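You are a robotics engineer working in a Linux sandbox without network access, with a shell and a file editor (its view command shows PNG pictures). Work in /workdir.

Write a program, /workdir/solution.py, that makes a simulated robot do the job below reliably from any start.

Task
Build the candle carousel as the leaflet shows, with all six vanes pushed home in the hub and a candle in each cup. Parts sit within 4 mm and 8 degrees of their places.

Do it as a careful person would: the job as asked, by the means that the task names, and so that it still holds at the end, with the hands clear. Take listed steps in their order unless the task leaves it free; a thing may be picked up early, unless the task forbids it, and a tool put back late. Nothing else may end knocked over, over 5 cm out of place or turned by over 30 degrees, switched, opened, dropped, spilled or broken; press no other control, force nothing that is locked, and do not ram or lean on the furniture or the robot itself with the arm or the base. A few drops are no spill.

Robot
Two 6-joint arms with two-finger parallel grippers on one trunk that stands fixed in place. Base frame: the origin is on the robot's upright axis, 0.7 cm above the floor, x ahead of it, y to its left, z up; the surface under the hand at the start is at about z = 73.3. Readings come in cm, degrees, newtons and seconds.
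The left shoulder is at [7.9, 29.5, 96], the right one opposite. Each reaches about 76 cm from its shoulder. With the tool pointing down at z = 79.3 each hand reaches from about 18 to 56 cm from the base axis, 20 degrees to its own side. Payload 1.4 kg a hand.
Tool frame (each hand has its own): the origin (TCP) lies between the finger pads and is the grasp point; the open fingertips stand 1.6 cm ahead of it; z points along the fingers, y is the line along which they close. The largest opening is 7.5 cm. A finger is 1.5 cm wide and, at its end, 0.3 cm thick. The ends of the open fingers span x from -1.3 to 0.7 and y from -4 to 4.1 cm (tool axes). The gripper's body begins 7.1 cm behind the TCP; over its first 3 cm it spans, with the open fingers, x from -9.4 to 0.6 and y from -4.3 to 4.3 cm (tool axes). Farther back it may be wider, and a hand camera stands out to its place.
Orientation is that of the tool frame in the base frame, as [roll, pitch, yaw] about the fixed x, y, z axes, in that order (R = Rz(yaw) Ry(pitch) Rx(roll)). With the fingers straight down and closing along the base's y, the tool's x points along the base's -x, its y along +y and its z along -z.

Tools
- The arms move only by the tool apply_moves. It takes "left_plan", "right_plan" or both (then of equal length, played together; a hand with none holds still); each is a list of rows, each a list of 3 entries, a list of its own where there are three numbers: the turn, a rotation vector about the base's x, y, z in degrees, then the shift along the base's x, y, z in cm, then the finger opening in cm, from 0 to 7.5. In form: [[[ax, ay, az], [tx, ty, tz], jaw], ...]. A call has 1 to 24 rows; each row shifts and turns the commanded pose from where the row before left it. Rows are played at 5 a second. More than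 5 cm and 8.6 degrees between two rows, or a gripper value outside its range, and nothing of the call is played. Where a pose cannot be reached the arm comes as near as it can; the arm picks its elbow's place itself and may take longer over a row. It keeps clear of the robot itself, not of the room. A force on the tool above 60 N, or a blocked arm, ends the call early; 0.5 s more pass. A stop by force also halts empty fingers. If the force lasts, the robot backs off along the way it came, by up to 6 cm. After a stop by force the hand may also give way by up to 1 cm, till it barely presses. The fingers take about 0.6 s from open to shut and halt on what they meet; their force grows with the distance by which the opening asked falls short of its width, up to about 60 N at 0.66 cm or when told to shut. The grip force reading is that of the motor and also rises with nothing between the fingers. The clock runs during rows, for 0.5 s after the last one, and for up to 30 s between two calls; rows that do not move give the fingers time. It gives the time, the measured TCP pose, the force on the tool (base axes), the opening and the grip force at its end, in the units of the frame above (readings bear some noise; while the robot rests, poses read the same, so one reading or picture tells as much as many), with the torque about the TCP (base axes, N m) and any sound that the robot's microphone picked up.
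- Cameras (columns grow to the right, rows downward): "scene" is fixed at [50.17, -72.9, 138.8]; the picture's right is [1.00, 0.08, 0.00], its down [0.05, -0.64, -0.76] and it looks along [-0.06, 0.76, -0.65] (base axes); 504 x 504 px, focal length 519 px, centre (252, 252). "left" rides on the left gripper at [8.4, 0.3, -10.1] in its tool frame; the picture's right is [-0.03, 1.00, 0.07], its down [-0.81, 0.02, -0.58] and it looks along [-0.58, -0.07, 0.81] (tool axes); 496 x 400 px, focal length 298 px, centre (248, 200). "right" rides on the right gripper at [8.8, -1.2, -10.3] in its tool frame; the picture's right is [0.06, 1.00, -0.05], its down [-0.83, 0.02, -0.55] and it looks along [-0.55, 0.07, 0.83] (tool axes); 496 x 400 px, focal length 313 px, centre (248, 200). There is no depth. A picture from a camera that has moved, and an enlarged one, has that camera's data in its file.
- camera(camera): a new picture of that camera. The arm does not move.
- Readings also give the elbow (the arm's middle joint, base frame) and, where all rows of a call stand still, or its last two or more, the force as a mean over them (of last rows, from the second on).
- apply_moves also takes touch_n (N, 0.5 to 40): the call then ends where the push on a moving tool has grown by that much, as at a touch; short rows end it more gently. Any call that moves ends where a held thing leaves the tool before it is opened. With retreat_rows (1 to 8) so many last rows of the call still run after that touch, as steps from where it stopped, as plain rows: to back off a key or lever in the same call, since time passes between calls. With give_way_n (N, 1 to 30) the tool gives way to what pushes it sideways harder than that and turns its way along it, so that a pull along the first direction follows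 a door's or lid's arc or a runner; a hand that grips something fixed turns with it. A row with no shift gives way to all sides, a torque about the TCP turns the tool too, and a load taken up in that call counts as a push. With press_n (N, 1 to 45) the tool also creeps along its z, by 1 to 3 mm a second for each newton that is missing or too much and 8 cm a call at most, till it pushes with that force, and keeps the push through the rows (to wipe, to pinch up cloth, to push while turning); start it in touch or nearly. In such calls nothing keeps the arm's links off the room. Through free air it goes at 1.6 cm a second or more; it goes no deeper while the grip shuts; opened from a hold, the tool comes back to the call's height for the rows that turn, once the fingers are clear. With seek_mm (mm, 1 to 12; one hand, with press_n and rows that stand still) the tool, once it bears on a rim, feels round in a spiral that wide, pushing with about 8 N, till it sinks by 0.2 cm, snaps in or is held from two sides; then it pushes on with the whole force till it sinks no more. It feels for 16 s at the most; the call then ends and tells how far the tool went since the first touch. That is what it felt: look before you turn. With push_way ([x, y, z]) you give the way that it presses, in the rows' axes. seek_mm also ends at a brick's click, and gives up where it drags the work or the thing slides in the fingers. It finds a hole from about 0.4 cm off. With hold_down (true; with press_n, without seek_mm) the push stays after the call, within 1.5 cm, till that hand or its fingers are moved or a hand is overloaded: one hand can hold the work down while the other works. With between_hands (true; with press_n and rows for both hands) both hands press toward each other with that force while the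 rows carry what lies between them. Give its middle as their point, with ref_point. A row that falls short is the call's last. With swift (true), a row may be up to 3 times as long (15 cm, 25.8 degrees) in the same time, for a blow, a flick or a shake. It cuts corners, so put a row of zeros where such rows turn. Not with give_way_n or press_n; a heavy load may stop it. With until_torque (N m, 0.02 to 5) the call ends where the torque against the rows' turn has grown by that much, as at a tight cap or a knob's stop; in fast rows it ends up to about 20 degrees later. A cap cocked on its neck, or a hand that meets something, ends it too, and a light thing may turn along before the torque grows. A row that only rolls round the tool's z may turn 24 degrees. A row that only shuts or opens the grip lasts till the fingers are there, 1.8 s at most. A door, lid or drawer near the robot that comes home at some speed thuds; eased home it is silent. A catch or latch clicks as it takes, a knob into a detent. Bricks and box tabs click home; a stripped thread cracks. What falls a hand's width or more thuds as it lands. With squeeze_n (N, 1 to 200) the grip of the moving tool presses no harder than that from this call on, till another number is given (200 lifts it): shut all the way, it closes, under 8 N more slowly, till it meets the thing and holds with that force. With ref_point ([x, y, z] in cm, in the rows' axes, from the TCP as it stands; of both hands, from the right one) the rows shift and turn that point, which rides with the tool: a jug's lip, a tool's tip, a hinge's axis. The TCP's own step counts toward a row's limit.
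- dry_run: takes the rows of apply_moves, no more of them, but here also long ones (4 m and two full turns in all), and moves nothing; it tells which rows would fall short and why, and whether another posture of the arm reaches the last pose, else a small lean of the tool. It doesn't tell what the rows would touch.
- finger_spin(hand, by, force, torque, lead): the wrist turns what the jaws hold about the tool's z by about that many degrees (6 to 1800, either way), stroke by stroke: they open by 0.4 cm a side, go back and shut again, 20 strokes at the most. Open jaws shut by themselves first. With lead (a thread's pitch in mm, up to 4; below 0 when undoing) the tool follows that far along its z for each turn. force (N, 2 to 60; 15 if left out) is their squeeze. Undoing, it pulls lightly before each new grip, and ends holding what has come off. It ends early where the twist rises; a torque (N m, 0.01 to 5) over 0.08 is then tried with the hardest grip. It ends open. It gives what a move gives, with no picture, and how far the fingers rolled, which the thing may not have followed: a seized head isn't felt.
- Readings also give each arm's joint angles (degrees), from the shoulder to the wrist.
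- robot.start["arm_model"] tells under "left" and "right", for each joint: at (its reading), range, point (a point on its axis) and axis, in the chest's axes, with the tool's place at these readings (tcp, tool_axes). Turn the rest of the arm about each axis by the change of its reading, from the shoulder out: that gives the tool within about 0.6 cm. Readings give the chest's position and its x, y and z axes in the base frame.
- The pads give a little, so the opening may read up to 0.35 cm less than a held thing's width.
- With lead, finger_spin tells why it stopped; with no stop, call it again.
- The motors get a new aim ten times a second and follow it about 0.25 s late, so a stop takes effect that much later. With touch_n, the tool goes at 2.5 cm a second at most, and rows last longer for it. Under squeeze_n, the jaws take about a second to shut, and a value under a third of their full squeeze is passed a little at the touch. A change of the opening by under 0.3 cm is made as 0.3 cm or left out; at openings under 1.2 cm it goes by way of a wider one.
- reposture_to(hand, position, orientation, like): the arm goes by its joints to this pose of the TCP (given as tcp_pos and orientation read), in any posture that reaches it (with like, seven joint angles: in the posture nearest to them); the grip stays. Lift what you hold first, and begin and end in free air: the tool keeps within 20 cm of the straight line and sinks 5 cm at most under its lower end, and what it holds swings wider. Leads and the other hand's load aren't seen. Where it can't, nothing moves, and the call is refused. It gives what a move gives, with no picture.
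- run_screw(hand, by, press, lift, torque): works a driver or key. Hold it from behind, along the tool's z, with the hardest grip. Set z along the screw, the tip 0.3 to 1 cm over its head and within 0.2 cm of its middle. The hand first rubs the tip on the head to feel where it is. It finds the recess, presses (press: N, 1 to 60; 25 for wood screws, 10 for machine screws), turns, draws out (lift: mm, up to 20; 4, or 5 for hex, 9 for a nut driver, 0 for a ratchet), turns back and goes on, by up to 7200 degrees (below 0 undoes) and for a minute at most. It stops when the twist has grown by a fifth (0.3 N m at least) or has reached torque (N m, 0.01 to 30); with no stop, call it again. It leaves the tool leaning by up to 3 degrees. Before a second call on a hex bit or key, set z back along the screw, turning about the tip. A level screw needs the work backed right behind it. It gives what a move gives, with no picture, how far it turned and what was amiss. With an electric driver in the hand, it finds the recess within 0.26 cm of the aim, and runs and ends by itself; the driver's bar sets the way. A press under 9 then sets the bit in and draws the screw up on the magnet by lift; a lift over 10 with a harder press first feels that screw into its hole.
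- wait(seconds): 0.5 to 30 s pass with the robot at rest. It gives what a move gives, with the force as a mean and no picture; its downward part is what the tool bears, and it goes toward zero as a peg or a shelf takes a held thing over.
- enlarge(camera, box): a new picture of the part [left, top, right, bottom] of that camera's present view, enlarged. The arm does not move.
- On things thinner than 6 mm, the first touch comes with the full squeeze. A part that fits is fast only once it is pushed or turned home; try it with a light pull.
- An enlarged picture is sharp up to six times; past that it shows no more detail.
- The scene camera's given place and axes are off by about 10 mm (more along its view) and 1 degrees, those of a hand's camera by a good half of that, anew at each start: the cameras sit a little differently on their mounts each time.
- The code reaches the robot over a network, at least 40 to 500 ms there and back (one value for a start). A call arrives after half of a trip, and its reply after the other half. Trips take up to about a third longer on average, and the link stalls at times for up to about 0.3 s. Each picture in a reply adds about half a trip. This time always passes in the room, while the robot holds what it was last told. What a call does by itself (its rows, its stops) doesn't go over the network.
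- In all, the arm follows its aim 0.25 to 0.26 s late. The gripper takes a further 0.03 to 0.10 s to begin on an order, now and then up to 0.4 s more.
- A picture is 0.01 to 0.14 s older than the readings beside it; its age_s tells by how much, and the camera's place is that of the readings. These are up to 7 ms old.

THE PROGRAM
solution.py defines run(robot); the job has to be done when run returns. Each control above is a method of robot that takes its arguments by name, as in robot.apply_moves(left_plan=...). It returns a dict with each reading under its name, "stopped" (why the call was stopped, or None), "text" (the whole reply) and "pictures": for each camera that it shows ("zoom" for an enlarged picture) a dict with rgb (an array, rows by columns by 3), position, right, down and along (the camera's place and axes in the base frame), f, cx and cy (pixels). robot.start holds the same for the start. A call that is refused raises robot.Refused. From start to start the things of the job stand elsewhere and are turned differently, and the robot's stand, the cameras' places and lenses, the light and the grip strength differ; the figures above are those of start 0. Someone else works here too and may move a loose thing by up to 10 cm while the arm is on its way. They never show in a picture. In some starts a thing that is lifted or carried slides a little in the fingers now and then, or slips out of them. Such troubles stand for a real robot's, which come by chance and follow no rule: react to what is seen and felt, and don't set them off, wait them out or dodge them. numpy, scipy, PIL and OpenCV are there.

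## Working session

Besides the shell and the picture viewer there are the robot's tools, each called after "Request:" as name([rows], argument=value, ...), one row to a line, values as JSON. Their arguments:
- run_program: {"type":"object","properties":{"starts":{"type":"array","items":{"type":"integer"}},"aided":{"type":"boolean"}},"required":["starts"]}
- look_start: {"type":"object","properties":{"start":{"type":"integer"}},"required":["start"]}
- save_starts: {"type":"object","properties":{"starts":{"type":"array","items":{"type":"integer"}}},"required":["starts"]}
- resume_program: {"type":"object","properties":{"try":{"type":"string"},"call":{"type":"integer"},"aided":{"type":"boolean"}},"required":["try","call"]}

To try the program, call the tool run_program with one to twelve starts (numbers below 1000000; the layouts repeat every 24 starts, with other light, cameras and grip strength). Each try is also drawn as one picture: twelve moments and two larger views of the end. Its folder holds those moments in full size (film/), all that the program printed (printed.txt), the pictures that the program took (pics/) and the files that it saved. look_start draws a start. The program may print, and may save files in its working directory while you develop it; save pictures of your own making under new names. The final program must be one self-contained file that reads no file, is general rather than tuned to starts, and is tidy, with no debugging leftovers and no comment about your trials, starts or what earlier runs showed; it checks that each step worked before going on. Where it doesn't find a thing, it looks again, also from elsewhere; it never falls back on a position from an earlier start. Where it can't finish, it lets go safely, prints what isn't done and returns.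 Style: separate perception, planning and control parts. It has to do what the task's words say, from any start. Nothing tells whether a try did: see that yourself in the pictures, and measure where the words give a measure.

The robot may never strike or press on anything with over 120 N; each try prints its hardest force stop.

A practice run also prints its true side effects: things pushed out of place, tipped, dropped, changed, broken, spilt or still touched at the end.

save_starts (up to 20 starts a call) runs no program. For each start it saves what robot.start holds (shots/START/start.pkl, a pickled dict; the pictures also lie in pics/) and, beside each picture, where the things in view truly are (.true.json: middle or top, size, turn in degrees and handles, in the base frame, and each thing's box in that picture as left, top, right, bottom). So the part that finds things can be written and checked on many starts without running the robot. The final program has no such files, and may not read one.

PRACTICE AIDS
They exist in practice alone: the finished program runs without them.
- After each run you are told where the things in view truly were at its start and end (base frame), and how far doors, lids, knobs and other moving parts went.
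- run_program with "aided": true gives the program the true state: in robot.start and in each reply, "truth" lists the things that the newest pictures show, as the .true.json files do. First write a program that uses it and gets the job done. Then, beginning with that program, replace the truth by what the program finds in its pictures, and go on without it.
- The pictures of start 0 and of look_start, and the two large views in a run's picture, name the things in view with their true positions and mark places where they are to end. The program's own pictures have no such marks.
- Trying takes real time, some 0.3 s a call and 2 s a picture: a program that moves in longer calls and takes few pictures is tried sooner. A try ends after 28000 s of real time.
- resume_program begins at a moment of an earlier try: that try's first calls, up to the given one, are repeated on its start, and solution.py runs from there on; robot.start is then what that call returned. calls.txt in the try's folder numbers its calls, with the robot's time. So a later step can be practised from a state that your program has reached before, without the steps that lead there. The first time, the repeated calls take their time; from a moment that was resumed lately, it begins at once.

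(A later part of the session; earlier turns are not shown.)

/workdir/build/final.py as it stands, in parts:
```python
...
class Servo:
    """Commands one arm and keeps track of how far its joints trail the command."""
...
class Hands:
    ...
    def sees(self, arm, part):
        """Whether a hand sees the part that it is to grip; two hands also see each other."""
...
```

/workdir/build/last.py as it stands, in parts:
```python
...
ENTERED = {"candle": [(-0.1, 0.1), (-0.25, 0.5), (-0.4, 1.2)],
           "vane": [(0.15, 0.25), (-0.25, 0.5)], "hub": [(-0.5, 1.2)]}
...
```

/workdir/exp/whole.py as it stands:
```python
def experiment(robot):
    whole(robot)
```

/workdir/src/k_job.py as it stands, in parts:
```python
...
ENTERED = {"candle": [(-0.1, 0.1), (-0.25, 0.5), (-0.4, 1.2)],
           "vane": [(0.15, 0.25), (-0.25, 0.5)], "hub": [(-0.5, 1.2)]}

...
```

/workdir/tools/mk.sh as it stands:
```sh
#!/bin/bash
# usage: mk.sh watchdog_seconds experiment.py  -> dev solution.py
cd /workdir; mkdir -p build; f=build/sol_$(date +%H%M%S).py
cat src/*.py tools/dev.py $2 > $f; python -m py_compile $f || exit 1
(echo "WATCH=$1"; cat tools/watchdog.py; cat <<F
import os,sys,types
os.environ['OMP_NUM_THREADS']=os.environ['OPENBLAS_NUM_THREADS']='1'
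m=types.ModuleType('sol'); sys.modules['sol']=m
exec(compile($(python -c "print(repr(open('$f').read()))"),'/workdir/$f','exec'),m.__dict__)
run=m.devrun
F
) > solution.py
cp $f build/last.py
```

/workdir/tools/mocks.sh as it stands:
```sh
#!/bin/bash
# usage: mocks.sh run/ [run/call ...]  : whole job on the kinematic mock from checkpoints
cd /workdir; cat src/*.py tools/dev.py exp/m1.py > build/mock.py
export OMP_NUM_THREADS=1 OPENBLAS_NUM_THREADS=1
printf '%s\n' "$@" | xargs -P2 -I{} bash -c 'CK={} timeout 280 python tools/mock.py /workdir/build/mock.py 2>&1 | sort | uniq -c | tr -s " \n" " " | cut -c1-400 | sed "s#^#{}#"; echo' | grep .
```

```bash
cd /workdir; sed -E 's/ +/ /g' runs/039_start0/log.txt | cut -c1-220
```

```text
4 6s glide left 2 [ 26.26 55.21 106.48] q [51. -1. 87. 68. -1. 2.] err [ 0.06 0.06 0.64 0.4 -0.02 -0.57]
6 9s glide right 2 [ 26.18 -55.02 106.09] q [-52. -1. 88. 68. 1. -1.] err [-0. 0.23 -0.03 0.41 -0.07 -0.26]
8 13s glide left 1 [ 32.13 27.3 106.12] q [-11. -12. 98. 70. 11. -10.] err [ 11.26 4.66 -1.26 -4.2 -10.98 10.47]
9 14s SETTLE left ok [ 0. -0.1 0. 0.1 0. 0. ]
11 15s glide left 1 [ 35.07 20.05 104.7 ] q [-21. -3. 93. 67. 9. -19.] err [ 0.09 -0.26 -0.47 0.41 -0.15 0.02]
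13 18s glide left 1 [ 35.01 39.79 105.09] q [21. -3. 92. 68. -8. 19.] err [ 0.34 0.02 0.36 -0.39 -0.23 0.02]
17 25s glide right 1 [ 34.93 -6.1 104.78] q [ 43. 15. 72. 75. -17. 40.] err [-0.06 -0.4 0.05 -0.45 -0.07 -0.25]
19 29s glide left 1 [ 34.91 16.26 104.82] q [-28. 1. 89. 69. 11. -26.] err [-0.28 -0.09 -0.27 -0.24 0.19 0.02]
20 30s TEXT None ['left hand out of reach, approached as far as the arm can: row 3 (row 3: the arm would meet the other arm; short by 2.7 cm and 0.0 degrees)']
20 30s the left arm was stopped on its way
21 30s SETTLE left ok [ 0.1 0. -0.1 0.2 0.1 -0.2]
23 31s glide left 1 [ 34.96 13.9 104.97] q [-32. 3. 86. 69. 13. -29.] err [ 0.02 0.09 -0.11 0.08 0.03 0.08]
25 33s glide left 1 [ 34.84 20.02 104.86] q [-21. -4. 93. 67. 9. -19.] err [-0.11 0.44 -0.67 0.21 0.05 0.02]
27 36s glide left 1 [ 35.14 39.8 105.02] q [21. -3. 92. 68. -9. 19.] err [ 0.24 -0.78 0.86 -0.69 0.07 0.12]
29 39s glide left 1 [ 35.07 25.09 105.06] q [-11. -6. 95. 67. 4. -10.] err [-0.14 -0.11 0.32 -0.2 0.2 -0.14]
33 45s glide right 1 [ 26.15 -55.04 105.93] q [-52. -0. 88. 68. 1. -2.] err [-0. -0.17 0.07 0.11 -0.07 0.14]
33 45s END cpu 1 wait 46
```

```bash
cd /workdir
tools/mk.sh 9000 exp/whole.py; timeout 570 tools/mocks.sh 034_start240/ 034_start247/; python tools/final.py; wc -l solution.py
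```

```text
034_start240/ 12 Setback: the hub does not go in. 1 ['hub', 'vane', 'vane', 'vane', 'vane', 'vane', 'vane'] 1 rows 10196 pics 507 
034_start247/ 12 Setback: the hub does not go in. 1 ['hub', 'vane', 'vane', 'vane', 'vane', 'vane', 'vane'] 1 rows 9960 pics 508 
2813 lines, longest 100
unused ['run']
undefined set()
2813 solution.py
```

```bash
cd /workdir; sed -i 's/"hub": \[(-0.5, 1.2)\]/"hub": [(-0.35, 1.2)]/' src/k_job.py; tools/mk.sh 9000 exp/whole.py; timeout 570 tools/mocks.sh 034_start240/ 034_start247/; python tools/final.py; cp solution.py build/final_040.py; rm -rf src_040; cp -r src src_040
```

```text
034_start240/ 1 built 1 rows 5032 pics 332 
034_start247/ 1 built 1 rows 5374 pics 342 
2813 lines, longest 100
unused ['run']
undefined set()
```

Request:
run_program(starts=[721,722,723,725,726,729,730,733,734,735,738,739])

```text
start 721: the program ran to its end; ended at 1890 s after 1379 calls; force stops 0; side effects: none; picture: runs/040_start721/film.png
truly, at the start (base frame, cm): carousel turntable middle [60.9, 23.2, 84.4], turned 29.0 degrees; carousel post middle [63.0, 40.2, 83.5], turned 160.0 degrees; carousel post middle [62.8, 34.4, 83.5], turned 178.0 degrees; carousel bridge middle [41.1, 15.7, 75.6], turned 82.0 degrees; vane hub middle [49.0, 27.4, 77.4], turned -74.0 degrees; carousel vane middle [40.2, -14.2, 75.7], turned 114.0 degrees; carousel vane middle [50.7, -12.9, 76.9], turned -93.0 degrees; carousel vane middle [59.4, -13.3, 76.9], turned 87.0 degrees; carousel vane middle [40.1, -33.3, 75.9], turned -101.0 degrees; carousel vane middle [50.9, -25.9, 76.8], turned 81.0 degrees; carousel vane middle [59.2, -36.3, 75.5], turned -45.0 degrees; carousel candle middle [53.7, 38.8, 77.7], turned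 -66.0 degrees; carousel candle middle [42.0, 26.4, 77.7], turned 1.0 degrees; carousel candle middle [46.5, 33.0, 77.7], turned 36.0 degrees; carousel candle middle [66.5, 32.7, 77.7], turned -178.0 degrees
truly, at the end (base frame, cm): carousel turntable middle [53.1, 5.6, 86.5], turned 99.0 degrees; carousel post middle [53.3, 12.6, 83.6], turned 132.0 degrees; carousel post middle [52.7, -1.3, 83.6], turned 148.0 degrees; carousel bridge middle [53.0, 5.6, 90.9], turned 88.0 degrees; vane hub middle [53.1, 5.6, 96.1], turned -150.0 degrees; carousel vane middle [53.1, -1.3, 94.9], turned -90.0 degrees; carousel vane middle [59.1, 9.1, 94.9], turned 30.0 degrees; carousel vane middle [59.1, 2.2, 94.9], turned -30.0 degrees; carousel vane middle [47.1, 2.2, 94.9], turned -150.0 degrees; carousel vane middle [47.1, 9.1, 94.9], turned 150.0 degrees; carousel vane middle [53.1, 12.6, 94.8], turned 90.0 degrees; carousel candle middle [46.8, 0.9, 79.7], turned -98.0 degrees; carousel candle middle [58.7, 0.3, 79.7], turned -15.0 degrees; carousel candle middle [59.2, 10.3, 79.7], turned 1.0 degrees; carousel candle middle [47.3, 10.9, 79.7], turned 23.0 degrees
Setback: the fingers did not close on the vane.
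Setback: the vane has moved.
Setback: the vane has moved.
The carousel is built.

start 722: the program ran to its end; ended at 1721 s after 1410 calls; force stops 0; side effects: none; picture: runs/040_start722/film.png
truly, at the start (base frame, cm): carousel turntable middle [51.8, 9.0, 83.9], turned 110.0 degrees; carousel post middle [57.2, 29.4, 82.9], turned -25.0 degrees; carousel post middle [56.8, 23.5, 82.9], turned -11.0 degrees; carousel bridge middle [31.2, -19.1, 74.8], turned 84.0 degrees; vane hub middle [41.9, 13.5, 76.7], turned -58.0 degrees; carousel vane middle [29.1, 6.0, 74.1], turned 79.0 degrees; carousel vane middle [43.7, -25.2, 76.1], turned -94.0 degrees; carousel vane middle [52.6, -25.8, 76.1], turned -94.0 degrees; carousel vane middle [33.0, -43.2, 74.8], turned -59.0 degrees; carousel vane middle [43.6, -43.3, 74.8], turned -114.0 degrees; carousel vane middle [51.7, -40.3, 76.1], turned -94.0 degrees; carousel candle middle [54.4, 19.5, 77.0], turned 55.0 degrees; carousel candle middle [40.7, 32.1, 77.0], turned -82.0 degrees; carousel candle middle [54.1, 32.9, 77.0], turned 163.0 degrees; carousel candle middle [42.6, 20.3, 77.0], turned 84.0 degrees; carousel base middle [47.9, -6.5, 75.9], turned -94.0 degrees
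truly, at the end (base frame, cm): carousel turntable middle [47.7, -6.4, 86.0], turned -149.0 degrees; carousel post middle [47.2, -13.5, 83.0], turned -42.0 degrees; carousel post middle [48.2, 0.8, 83.0], turned -36.0 degrees; carousel bridge middle [47.7, -6.4, 90.6], turned 86.0 degrees; vane hub middle [47.7, -6.3, 95.9], turned -150.0 degrees; carousel vane middle [47.7, -13.5, 94.7], turned -90.0 degrees; carousel vane middle [53.9, -2.7, 94.8], turned 30.0 degrees; carousel vane middle [53.9, -9.9, 94.8], turned -30.0 degrees; carousel vane middle [41.5, -2.8, 94.7], turned 150.0 degrees; carousel vane middle [47.6, 0.8, 94.7], turned 90.0 degrees; carousel vane middle [41.5, -9.9, 94.7], turned -150.0 degrees; carousel candle middle [41.9, -0.8, 79.0], turned 32.0 degrees; carousel candle middle [54.2, -1.6, 79.0], turned -117.0 degrees; carousel candle middle [41.2, -11.2, 79.0], turned 140.0 degrees; carousel candle middle [53.5, -12.0, 79.0], turned 76.0 degrees
Setback: the vane is not where it was.
The carousel is built.

start 723: the program ran to its end; ended at 1882 s after 1712 calls; force stops 0; side effects: none; picture: runs/040_start723/film.png
truly, at the start (base frame, cm): carousel turntable middle [60.7, 11.9, 83.8], turned -176.0 degrees; carousel post middle [65.2, 28.5, 82.8], turned 91.0 degrees; carousel post middle [64.7, 22.9, 82.8], turned 97.0 degrees; carousel bridge middle [42.4, 2.6, 75.2], turned 85.0 degrees; vane hub middle [49.6, 15.1, 76.9], turned 6.0 degrees; carousel vane middle [36.0, -12.8, 74.4], turned 93.0 degrees; carousel vane middle [51.2, -22.7, 76.4], turned -95.0 degrees; carousel vane middle [62.3, -22.4, 75.9], turned 17.0 degrees; carousel vane middle [37.2, -41.2, 75.2], turned -51.0 degrees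; carousel vane middle [50.0, -36.3, 76.4], turned -95.0 degrees; carousel vane middle [58.4, -37.1, 76.4], turned -95.0 degrees; carousel candle middle [49.8, 21.9, 77.2], turned 120.0 degrees; carousel candle middle [44.0, 27.1, 77.2], turned -139.0 degrees; carousel candle middle [68.6, 17.2, 77.2], turned -167.0 degrees; carousel candle middle [42.9, 32.3, 77.2], turned 0.0 degrees; carousel project board middle [52.8, -4.9, 75.0], turned -95.0 degrees
truly, at the end (base frame, cm): carousel turntable middle [57.6, -6.2, 85.7], turned -54.0 degrees; carousel post middle [56.8, -12.9, 82.9], turned 60.0 degrees; carousel post middle [58.5, 0.5, 82.9], turned 89.0 degrees; carousel bridge middle [57.6, -6.2, 90.1], turned 83.0 degrees; vane hub middle [57.6, -6.3, 95.1], turned -91.0 degrees; carousel vane middle [57.8, 0.5, 94.0], turned 89.0 degrees; carousel vane middle [63.4, -9.8, 94.0], turned -31.0 degrees; carousel vane middle [57.4, -13.1, 94.0], turned -91.0 degrees; carousel vane middle [51.8, -2.8, 94.0], turned 149.0 degrees; carousel vane middle [51.7, -9.7, 93.9], turned -149.0 degrees; carousel vane middle [63.5, -3.1, 94.0], turned 28.0 degrees; carousel candle middle [64.0, -2.0, 79.1], turned 81.0 degrees; carousel candle middle [62.9, -11.8, 79.1], turned -155.0 degrees; carousel candle middle [52.5, -0.6, 79.1], turned 135.0 degrees; carousel candle middle [51.3, -10.3, 79.1], turned -52.0 degrees
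Setback: the hub is not where it was.
Setback: the vane or its seat is not where it should be.
Setback: the vane or its seat is not where it should be.
Setback: the vane or its seat is not where it should be.
Setback: the vane or its seat is not where it should be.
Setback: there is no way to grasp a vane.
Setback: the hands find no place to pass the vane.
Setback: there is no way to grasp a vane.
The carousel is built.

start 725: the program ran to its end; ended at 1578 s after 1350 calls; force stops 0; side effects: none; picture: runs/040_start725/film.png
truly, at the start (base frame, cm): carousel turntable middle [46.9, 18.3, 85.4], turned -168.0 degrees; carousel post middle [49.3, 36.3, 84.4], turned -168.0 degrees; carousel post middle [49.7, 30.4, 84.4], turned -115.0 degrees; carousel bridge middle [30.1, 4.9, 76.4], turned 94.0 degrees; vane hub middle [35.2, 18.2, 78.3], turned 178.0 degrees; carousel vane middle [29.7, -17.2, 76.5], turned -85.0 degrees; carousel vane middle [25.1, -3.4, 75.7], turned 83.0 degrees; carousel vane middle [49.0, -16.6, 76.5], turned 107.0 degrees; carousel vane middle [31.5, -32.0, 76.6], turned -61.0 degrees; carousel vane middle [39.5, -36.2, 76.5], turned -85.0 degrees; carousel vane middle [52.6, -35.9, 77.5], turned -92.0 degrees; carousel candle middle [29.5, 42.0, 77.7], turned 107.0 degrees; carousel candle middle [52.3, 38.3, 78.6], turned -155.0 degrees; carousel candle middle [27.3, 15.8, 78.6], turned -37.0 degrees; carousel candle middle [53.9, 28.1, 78.6], turned -73.0 degrees; carousel project board middle [41.8, -0.2, 76.2], turned -86.0 degrees
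truly, at the end (base frame, cm): carousel turntable middle [44.4, -0.1, 87.5], turned -59.0 degrees; carousel post middle [44.0, 7.0, 84.5], turned 178.0 degrees; carousel post middle [44.7, -7.2, 84.5], turned -124.0 degrees; carousel bridge middle [44.4, -0.2, 92.0], turned 93.0 degrees; vane hub middle [44.4, -0.2, 97.3], turned 149.0 degrees; carousel vane middle [50.6, 3.3, 96.2], turned 29.0 degrees; carousel vane middle [50.5, -3.8, 96.1], turned -31.0 degrees; carousel vane middle [44.3, -7.2, 96.1], turned -91.0 degrees; carousel vane middle [44.5, 6.9, 96.0], turned 89.0 degrees; carousel vane middle [38.4, 3.5, 96.1], turned 149.0 degrees; carousel vane middle [38.2, -3.6, 96.1], turned -151.0 degrees; carousel candle middle [50.2, 5.3, 80.5], turned 69.0 degrees; carousel candle middle [38.1, 4.8, 80.5], turned 146.0 degrees; carousel candle middle [50.7, -5.0, 80.5], turned -77.0 degrees; carousel candle middle [38.5, -5.5, 80.5], turned -122.0 degrees
Setback: the vane has moved.
The carousel is built.

start 726: the program ran to its end; ended at 2028 s after 1579 calls; force stops 0; side effects: none; picture: runs/040_start726/film.png
truly, at the start (base frame, cm): carousel turntable middle [49.7, 17.4, 83.4], turned 115.0 degrees; carousel post middle [52.8, 35.0, 82.4], turned 153.0 degrees; carousel post middle [53.2, 29.3, 82.4], turned -142.0 degrees; carousel bridge middle [35.8, 2.5, 74.6], turned 95.0 degrees; vane hub middle [39.5, 21.5, 76.4], turned 143.0 degrees; carousel vane middle [58.4, -17.5, 75.3], turned -8.0 degrees; carousel vane middle [42.6, -18.1, 74.8], turned 133.0 degrees; carousel vane middle [30.8, -13.3, 73.9], turned -82.0 degrees; carousel vane middle [35.0, -32.2, 74.7], turned 136.0 degrees; carousel vane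 middle [51.3, -30.5, 74.7], turned 89.0 degrees; carousel vane middle [59.6, -38.6, 74.7], turned 141.0 degrees; carousel candle middle [33.8, 36.1, 76.7], turned -134.0 degrees; carousel candle middle [35.1, 41.2, 75.8], turned -11.0 degrees; carousel candle middle [55.0, 37.2, 76.7], turned 113.0 degrees; carousel candle middle [43.6, 39.2, 76.7], turned 111.0 degrees
truly, at the end (base frame, cm): carousel turntable middle [48.1, -0.4, 85.4], turned -17.0 degrees; carousel post middle [47.7, 6.5, 82.5], turned 124.0 degrees; carousel post middle [48.5, -7.2, 82.5], turned -158.0 degrees; carousel bridge middle [48.1, -0.4, 89.8], turned 93.0 degrees; vane hub middle [48.1, -0.4, 94.9], turned 91.0 degrees; carousel vane middle [53.9, 3.2, 93.9], turned 31.0 degrees; carousel vane middle [54.1, -3.7, 93.9], turned -29.0 degrees; carousel vane middle [42.0, 2.9, 93.7], turned 151.0 degrees; carousel vane middle [47.9, 6.5, 93.7], turned 91.0 degrees; carousel vane middle [42.2, -4.0, 93.7], turned -149.0 degrees; carousel vane middle [48.2, -7.2, 93.8], turned -89.0 degrees; carousel candle middle [54.3, -5.0, 78.6], turned -174.0 degrees; carousel candle middle [53.8, 5.0, 78.6], turned -65.0 degrees; carousel candle middle [41.9, 4.3, 78.6], turned 157.0 degrees; carousel candle middle [42.4, -5.6, 78.6], turned 45.0 degrees
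Setback: the left arm was stopped on its way.
Setback: the vane is not where it was.
The carousel is built.

start 729: the program ran to its end; ended at 1614 s after 1374 calls; force stops 0; side effects: none; picture: runs/040_start729/film.png
truly, at the start (base frame, cm): carousel turntable middle [44.4, 26.1, 83.7], turned -163.0 degrees; carousel post middle [49.0, 45.2, 82.7], turned -128.0 degrees; carousel post middle [48.9, 39.3, 82.7], turned 133.0 degrees; carousel bridge middle [25.4, -1.8, 74.6], turned -90.0 degrees; vane hub middle [35.2, 29.3, 76.5], turned 167.0 degrees; carousel vane middle [32.5, -10.9, 74.6], turned -81.0 degrees; carousel vane middle [38.4, -11.1, 75.9], turned 93.0 degrees; carousel vane middle [47.3, -10.1, 75.9], turned -91.0 degrees; carousel vane middle [25.2, -23.9, 75.1], turned 179.0 degrees; carousel vane middle [39.7, -23.0, 75.7], turned 65.0 degrees; carousel vane middle [49.4, -20.9, 75.4], turned 57.0 degrees; carousel candle middle [34.7, 41.3, 76.8], turned -52.0 degrees; carousel candle middle [24.9, 46.5, 76.8], turned -40.0 degrees; carousel candle middle [31.1, 47.3, 76.8], turned -124.0 degrees; carousel candle middle [42.6, 34.9, 76.8], turned 156.0 degrees; carousel base middle [41.6, 9.0, 75.7], turned -91.0 degrees
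truly, at the end (base frame, cm): carousel turntable middle [41.7, 8.9, 85.8], turned -37.0 degrees; carousel post middle [41.7, 16.0, 82.8], turned 174.0 degrees; carousel post middle [41.6, 1.7, 82.8], turned 98.0 degrees; carousel bridge middle [41.6, 8.8, 90.3], turned -91.0 degrees; vane hub middle [41.7, 8.8, 95.7], turned 89.0 degrees; carousel vane middle [47.9, 5.2, 94.5], turned -31.0 degrees; carousel vane middle [41.7, 1.7, 94.5], turned -91.0 degrees; carousel vane middle [48.0, 12.3, 94.6], turned 29.0 degrees; carousel vane middle [35.6, 12.5, 94.5], turned 149.0 degrees; carousel vane middle [35.5, 5.3, 94.5], turned -151.0 degrees; carousel vane middle [41.8, 16.0, 94.4], turned 90.0 degrees; carousel candle middle [35.4, 3.9, 78.8], turned -126.0 degrees; carousel candle middle [47.8, 14.0, 78.8], turned -92.0 degrees; carousel candle middle [47.8, 3.6, 78.8], turned -168.0 degrees; carousel candle middle [35.6, 14.2, 78.7], turned 92.0 degrees
Setback: the vane is not where it was.
Setback: the hands find no place to pass the vane.
The carousel is built.

start 730: the program ran to its end; ended at 1863 s after 1314 calls; force stops 0; side effects: none; picture: runs/040_start730/film.png
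truly, at the start (base frame, cm): carousel turntable middle [55.8, 18.5, 84.6], turned 74.0 degrees; carousel post middle [61.7, 36.7, 83.6], turned -116.0 degrees; carousel post middle [61.2, 30.8, 83.6], turned -103.0 degrees; carousel bridge middle [34.7, 14.2, 75.5], turned -79.0 degrees; vane hub middle [47.6, 16.9, 77.4], turned -171.0 degrees; carousel vane middle [38.4, -16.7, 76.8], turned -95.0 degrees; carousel vane middle [31.7, -9.6, 74.8], turned -93.0 degrees; carousel vane middle [54.5, -22.7, 75.5], turned -27.0 degrees; carousel vane middle [34.8, -30.5, 75.5], turned 114.0 degrees; carousel vane middle [46.1, -31.7, 76.8], turned -95.0 degrees; carousel vane middle [56.6, -35.2, 75.5], turned 5.0 degrees; carousel candle middle [48.3, 36.2, 77.7], turned 149.0 degrees; carousel candle middle [61.0, 26.7, 77.7], turned -39.0 degrees; carousel candle middle [40.1, 26.3, 77.7], turned 162.0 degrees; carousel candle middle [56.4, 41.3, 77.7], turned 122.0 degrees; carousel project board middle [48.8, 1.5, 75.3], turned -95.0 degrees
truly, at the end (base frame, cm): carousel turntable middle [51.8, 1.2, 86.6], turned -167.0 degrees; carousel post middle [52.4, 8.3, 83.7], turned -139.0 degrees; carousel post middle [51.2, -5.9, 83.7], turned -128.0 degrees; carousel bridge middle [51.7, 1.2, 91.2], turned -95.0 degrees; vane hub middle [51.8, 1.2, 96.5], turned 150.0 degrees; carousel vane middle [58.0, 4.8, 95.3], turned 30.0 degrees; carousel vane middle [51.9, -5.9, 95.2], turned -90.0 degrees; carousel vane middle [58.0, -2.3, 95.2], turned -30.0 degrees; carousel vane middle [51.8, 8.3, 95.3], turned 90.0 degrees; carousel vane middle [45.7, -2.4, 95.3], turned -150.0 degrees; carousel vane middle [45.6, 4.7, 95.3], turned 150.0 degrees; carousel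 candle middle [58.3, 5.8, 79.7], turned 71.0 degrees; carousel candle middle [46.0, 6.9, 79.7], turned -114.0 degrees; carousel candle middle [57.5, -4.4, 79.7], turned 144.0 degrees; carousel candle middle [45.2, -3.4, 79.6], turned 13.0 degrees
Setback: the candle has moved.
The carousel is built.

start 733: the program ran to its end; ended at 1575 s after 1360 calls; force stops 0; side effects: none; picture: runs/040_start733/film.png
truly, at the start (base frame, cm): carousel turntable middle [47.8, 31.2, 83.6], turned 102.0 degrees; carousel post middle [57.2, 42.4, 82.6], turned -36.0 degrees; carousel post middle [56.6, 36.7, 82.6], turned 165.0 degrees; carousel bridge middle [33.2, 16.1, 74.9], turned 82.0 degrees; vane hub middle [37.3, 32.4, 76.6], turned 113.0 degrees; carousel vane middle [34.3, -7.4, 76.1], turned -93.0 degrees; carousel vane middle [28.0, 5.0, 74.1], turned -86.0 degrees; carousel vane middle [55.1, -6.6, 75.3], turned -4.0 degrees; carousel vane middle [30.6, -24.2, 74.9], turned -67.0 degrees; carousel vane middle [41.2, -23.3, 76.1], turned -96.0 degrees; carousel vane middle [49.8, -24.2, 76.1], turned -96.0 degrees; carousel candle middle [51.4, 36.7, 76.9], turned 150.0 degrees; carousel candle middle [32.9, 37.9, 76.9], turned -126.0 degrees; carousel candle middle [51.2, 41.2, 76.9], turned -68.0 degrees; carousel candle middle [32.1, 50.7, 76.0], turned 122.0 degrees; carousel project board middle [44.3, 8.6, 74.7], turned -96.0 degrees
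truly, at the end (base frame, cm): carousel turntable middle [46.5, 8.6, 85.6], turned 176.0 degrees; carousel post middle [47.2, 15.5, 82.7], turned -53.0 degrees; carousel post middle [45.7, 1.8, 82.7], turned 160.0 degrees; carousel bridge middle [46.5, 8.6, 90.0], turned 84.0 degrees; vane hub middle [46.6, 8.6, 95.1], turned 29.0 degrees; carousel vane middle [52.5, 12.0, 93.9], turned 30.0 degrees; carousel vane middle [46.5, 1.7, 93.9], turned -90.0 degrees; carousel vane middle [52.5, 5.1, 93.9], turned -30.0 degrees; carousel vane middle [46.6, 15.4, 93.9], turned 90.0 degrees; carousel vane middle [40.6, 5.2, 93.9], turned -150.0 degrees; carousel vane middle [40.6, 12.0, 93.9], turned 150.0 degrees; carousel candle middle [41.2, 14.2, 78.8], turned 125.0 degrees; carousel candle middle [52.9, 12.9, 78.8], turned -160.0 degrees; carousel candle middle [40.1, 4.3, 78.8], turned -93.0 degrees; carousel candle middle [51.8, 3.0, 78.8], turned 17.0 degrees
The carousel is built.

start 734: the program ran to its end; ended at 1877 s after 1437 calls; force stops 0; side effects: none; picture: runs/040_start734/film.png
truly, at the start (base frame, cm): carousel turntable middle [52.8, 16.1, 85.2], turned -36.0 degrees; carousel post middle [55.1, 34.2, 84.2], turned 6.0 degrees; carousel post middle [55.2, 28.4, 84.2], turned -73.0 degrees; carousel bridge middle [34.1, -3.7, 76.3], turned -66.0 degrees; vane hub middle [35.3, 17.6, 78.1], turned -44.0 degrees; carousel vane middle [36.6, -22.9, 76.3], turned 161.0 degrees; carousel vane middle [50.2, -19.8, 76.3], turned 54.0 degrees; carousel vane middle [61.6, -22.3, 76.3], turned -80.0 degrees; carousel vane middle [35.1, -39.5, 76.3], turned 94.0 degrees; carousel vane middle [47.3, -34.3, 77.6], turned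 -88.0 degrees; carousel vane middle [56.7, -40.0, 76.3], turned 50.0 degrees; carousel candle middle [59.7, 18.5, 78.4], turned 102.0 degrees; carousel candle middle [48.6, 33.7, 78.4], turned -150.0 degrees; carousel candle middle [58.3, 23.6, 78.4], turned 41.0 degrees; carousel candle middle [48.2, 38.9, 78.4], turned 164.0 degrees
truly, at the end (base frame, cm): carousel turntable middle [49.2, -1.5, 87.2], turned 47.0 degrees; carousel post middle [48.9, 5.5, 84.3], turned -7.0 degrees; carousel post middle [49.3, -8.5, 84.3], turned -107.0 degrees; carousel bridge middle [49.1, -1.5, 91.7], turned -89.0 degrees; vane hub middle [49.1, -1.5, 96.9], turned -90.0 degrees; carousel vane middle [55.2, -5.0, 95.8], turned -30.0 degrees; carousel vane middle [49.1, -8.5, 95.7], turned -90.0 degrees; carousel vane middle [49.2, 5.5, 95.7], turned 90.0 degrees; carousel vane middle [43.1, -5.0, 95.7], turned -150.0 degrees; carousel vane middle [55.2, 2.0, 95.8], turned 30.0 degrees; carousel vane middle [43.1, 2.0, 95.7], turned 150.0 degrees; carousel candle middle [55.3, -6.3, 80.6], turned 61.0 degrees; carousel candle middle [43.2, -6.7, 80.4], turned 155.0 degrees; carousel candle middle [42.9, 3.4, 80.3], turned -150.0 degrees; carousel candle middle [55.0, 3.8, 80.3], turned 145.0 degrees
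Setback: the hub is not where it was.
Setback: the fingers did not close on the vane.
Setback: the vane has moved.
Setback: the hands find no place to pass the vane.
Setback: there is no way to grasp a vane.
The carousel is built.

start 735: the program ran to its end; ended at 2318 s after 1967 calls; force stops 0; side effects: none; picture: runs/040_start735/film.png
truly, at the start (base frame, cm): carousel turntable middle [50.0, 27.8, 83.9], turned 172.0 degrees; carousel post middle [54.3, 43.5, 82.9], turned 83.0 degrees; carousel post middle [54.1, 37.9, 82.9], turned -88.0 degrees; carousel bridge middle [30.5, 6.4, 75.4], turned -83.0 degrees; vane hub middle [38.6, 33.3, 77.1], turned -152.0 degrees; carousel vane middle [28.3, -9.1, 75.3], turned -34.0 degrees; carousel vane middle [43.3, -12.3, 75.4], turned 51.0 degrees; carousel vane middle [51.6, -9.4, 76.6], turned 95.0 degrees; carousel vane middle [34.1, -21.2, 76.6], turned 88.0 degrees; carousel vane middle [41.7, -28.5, 75.3], turned -79.0 degrees; carousel vane middle [50.9, -21.8, 76.6], turned -92.0 degrees; carousel candle middle [60.9, 50.6, 76.5], turned 92.0 degrees; carousel candle middle [29.7, 48.9, 76.5], turned 156.0 degrees; carousel candle middle [56.6, 41.1, 77.4], turned -104.0 degrees; carousel candle middle [32.3, 45.9, 77.4], turned 6.0 degrees
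truly, at the end (base frame, cm): carousel turntable middle [49.9, 12.3, 85.8], turned 147.0 degrees; carousel post middle [44.0, 15.9, 84.1], turned -80.0 degrees; carousel post middle [54.3, 7.3, 83.0], turned -57.0 degrees; carousel bridge middle [49.9, 12.3, 90.7], turned -44.0 degrees; vane hub middle [50.0, 12.3, 95.1], turned 95.0 degrees; carousel vane middle [49.3, 19.0, 94.0], turned 96.0 degrees; carousel vane middle [43.9, 15.1, 94.2], turned 156.0 degrees; carousel vane middle [50.6, 5.6, 94.1], turned -84.0 degrees; carousel vane middle [56.2, 9.6, 93.9], turned -23.0 degrees; carousel vane middle [55.4, 16.3, 94.1], turned 36.0 degrees; carousel vane middle [44.5, 8.4, 94.1], turned -144.0 degrees; carousel candle middle [48.4, 4.8, 79.3], turned 50.0 degrees; carousel candle middle [51.4, 19.6, 79.2], turned 128.0 degrees; carousel candle middle [42.2, 12.6, 79.3], turned 30.0 degrees; carousel candle middle [57.3, 12.0, 79.3], turned 49.0 degrees
Setback: the candle has moved.
Setback: the left arm finds no free way.
Setback: the fingers do not get to the vane.
Setback: the vane does not go in.
Setback: the right arm was stopped on its way.
Setback: the right arm was stopped on its way.
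Setback: the vane or its seat is not where it should be.
Setback: there is no way to grasp a vane.
Not in place: bridge.

start 738: the program ran to its end; ended at 1926 s after 1339 calls; force stops 0; side effects: none; picture: runs/040_start738/film.png
truly, at the start (base frame, cm): carousel turntable middle [57.0, 24.2, 83.3], turned 60.0 degrees; carousel post middle [59.7, 41.4, 82.3], turned 82.0 degrees; carousel post middle [59.7, 35.9, 82.3], turned 70.0 degrees; carousel bridge middle [37.2, 21.8, 74.9], turned -101.0 degrees; vane hub middle [47.9, 20.7, 76.6], turned -175.0 degrees; carousel vane middle [34.4, 3.8, 74.4], turned 130.0 degrees; carousel vane middle [35.3, -20.9, 74.2], turned 85.0 degrees; carousel vane middle [52.9, -14.5, 74.9], turned 174.0 degrees; carousel vane middle [42.4, -22.0, 76.1], turned 82.0 degrees; carousel vane middle [50.9, -24.8, 76.1], turned 81.0 degrees; carousel vane middle [58.9, -23.4, 76.1], turned -90.0 degrees; carousel candle middle [35.6, 50.5, 76.0], turned 42.0 degrees; carousel candle middle [54.1, 45.6, 76.8], turned -75.0 degrees; carousel candle middle [54.0, 50.0, 76.0], turned -7.0 degrees; carousel candle middle [45.9, 44.7, 76.8], turned 170.0 degrees; carousel project board middle [50.5, 7.6, 74.7], turned -90.0 degrees
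truly, at the end (base frame, cm): carousel turntable middle [51.4, 8.6, 85.2], turned 172.0 degrees; carousel post middle [51.3, 15.2, 82.4], turned 52.0 degrees; carousel post middle [51.5, 1.9, 82.4], turned 41.0 degrees; carousel bridge middle [51.4, 8.6, 89.5], turned -89.0 degrees; vane hub middle [51.4, 8.6, 94.4], turned 150.0 degrees; carousel vane middle [57.1, 12.0, 93.2], turned 31.0 degrees; carousel vane middle [51.4, 15.2, 93.3], turned 90.0 degrees; carousel vane middle [45.6, 11.9, 93.2], turned 150.0 degrees; carousel vane middle [51.4, 2.0, 93.2], turned -90.0 degrees; carousel vane middle [57.2, 5.3, 93.2], turned -30.0 degrees; carousel vane middle [45.7, 5.3, 93.2], turned -150.0 degrees; carousel candle middle [57.1, 13.4, 78.7], turned -42.0 degrees; carousel candle middle [45.6, 13.3, 78.7], turned -154.0 degrees; carousel candle middle [45.8, 3.7, 78.7], turned -133.0 degrees; carousel candle middle [57.1, 3.7, 78.7], turned -165.0 degrees
The carousel is built.

start 739: the program ran to its end; ended at 2614 s after 1612 calls; force stops 0; side effects: none; picture: runs/040_start739/film.png
truly, at the start (base frame, cm): carousel turntable middle [49.4, 20.8, 85.1], turned 85.0 degrees; carousel post middle [49.3, 38.3, 84.1], turned -153.0 degrees; carousel post middle [49.7, 32.5, 84.1], turned -142.0 degrees; carousel bridge middle [31.9, 7.7, 76.4], turned 86.0 degrees; vane hub middle [35.9, 23.3, 78.2], turned 53.0 degrees; carousel vane middle [31.1, -12.6, 76.4], turned 116.0 degrees; carousel vane middle [43.0, -15.2, 77.6], turned -87.0 degrees; carousel vane middle [51.6, -14.7, 77.6], turned -87.0 degrees; carousel vane middle [35.2, -32.6, 76.4], turned 7.0 degrees; carousel vane middle [43.8, -29.0, 77.6], turned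 -87.0 degrees; carousel vane middle [54.6, -31.2, 76.4], turned -11.0 degrees; carousel candle middle [55.7, 38.1, 77.6], turned 74.0 degrees; carousel candle middle [48.7, 43.3, 78.4], turned 52.0 degrees; carousel candle middle [23.8, 42.3, 77.6], turned 92.0 degrees; carousel candle middle [42.4, 41.8, 78.4], turned -127.0 degrees; carousel project board middle [41.9, 2.9, 76.2], turned -87.0 degrees
truly, at the end (base frame, cm): carousel turntable middle [44.1, 3.0, 87.1], turned -175.0 degrees; carousel post middle [43.9, 9.9, 84.2], turned -178.0 degrees; carousel post middle [44.7, -3.8, 84.2], turned -158.0 degrees; carousel bridge middle [43.8, 3.0, 91.5], turned 93.0 degrees; vane hub middle [43.5, 2.8, 96.5], turned -89.0 degrees; carousel vane middle [32.4, -11.0, 76.4], turned 102.0 degrees; carousel vane middle [49.5, -0.5, 95.7], turned -30.0 degrees; carousel vane middle [43.7, -4.0, 95.1], turned -89.0 degrees; carousel vane middle [37.6, 6.2, 95.0], turned 151.0 degrees; carousel vane middle [37.7, -0.6, 94.8], turned -150.0 degrees; carousel vane middle [43.5, 9.7, 95.6], turned 91.0 degrees; carousel candle middle [50.3, 8.5, 80.4], turned 73.0 degrees; carousel candle middle [38.5, 7.7, 80.4], turned 57.0 degrees; carousel candle middle [50.9, -1.4, 80.4], turned -122.0 degrees
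Setback: the candle is not where it was.
Setback: the fingers do not get to the vane.
Setback: the left arm finds no free way.
Setback: the vane has not slid as it should.
Setback: the vane has not slid as it should.
Setback: the vane has not slid as it should.
Setback: the vane has not slid as it should.
Setback: the vane has not slid as it should.
Setback: the vane is not where it was.
Setback: the vane has not slid as it should.
Setback: the vane has not slid as it should.
Setback: the vane has not slid as it should.
Setback: the fingers did not close on the vane.
Not in place: vane.
```

```bash
cd /workdir
ls runs/040_start739/pics | wc -l; ls runs/040_start739/pics | tail -5; ls runs/040_start739/film; tail -5 runs/040_start739/calls.txt; cat runs/040_start739/pics/$(ls runs/040_start739/pics | grep json | tail -1) | cut -c1-600
```

```text
1040
989_zoom.png
995_zoom.json
995_zoom.png
996_zoom.json
996_zoom.png
00_0s.png
01_73s.png
02_130s.png
03_264s.png
04_408s.png
05_697s.png
06_862s.png
07_1179s.png
08_1454s.png
09_2008s.png
10_2351s.png
11_2614s.png
1608 2605.2 s apply_moves
1609 2605.6 s dry_run
1610 2611.2 s apply_moves
1611 2611.5 s dry_run
1612 2614.2 s apply_moves
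{"position": [39.34, -10.72, 93.33], "right": [-0.8945, 0.4446, -0.0468], "down": [-0.0812, -0.0587, 0.9949], "along": [0.4396, 0.8938, 0.0886], "f": 908.4, "cx": 192.2, "cy": 100.8, "age_s": 0.033}
```

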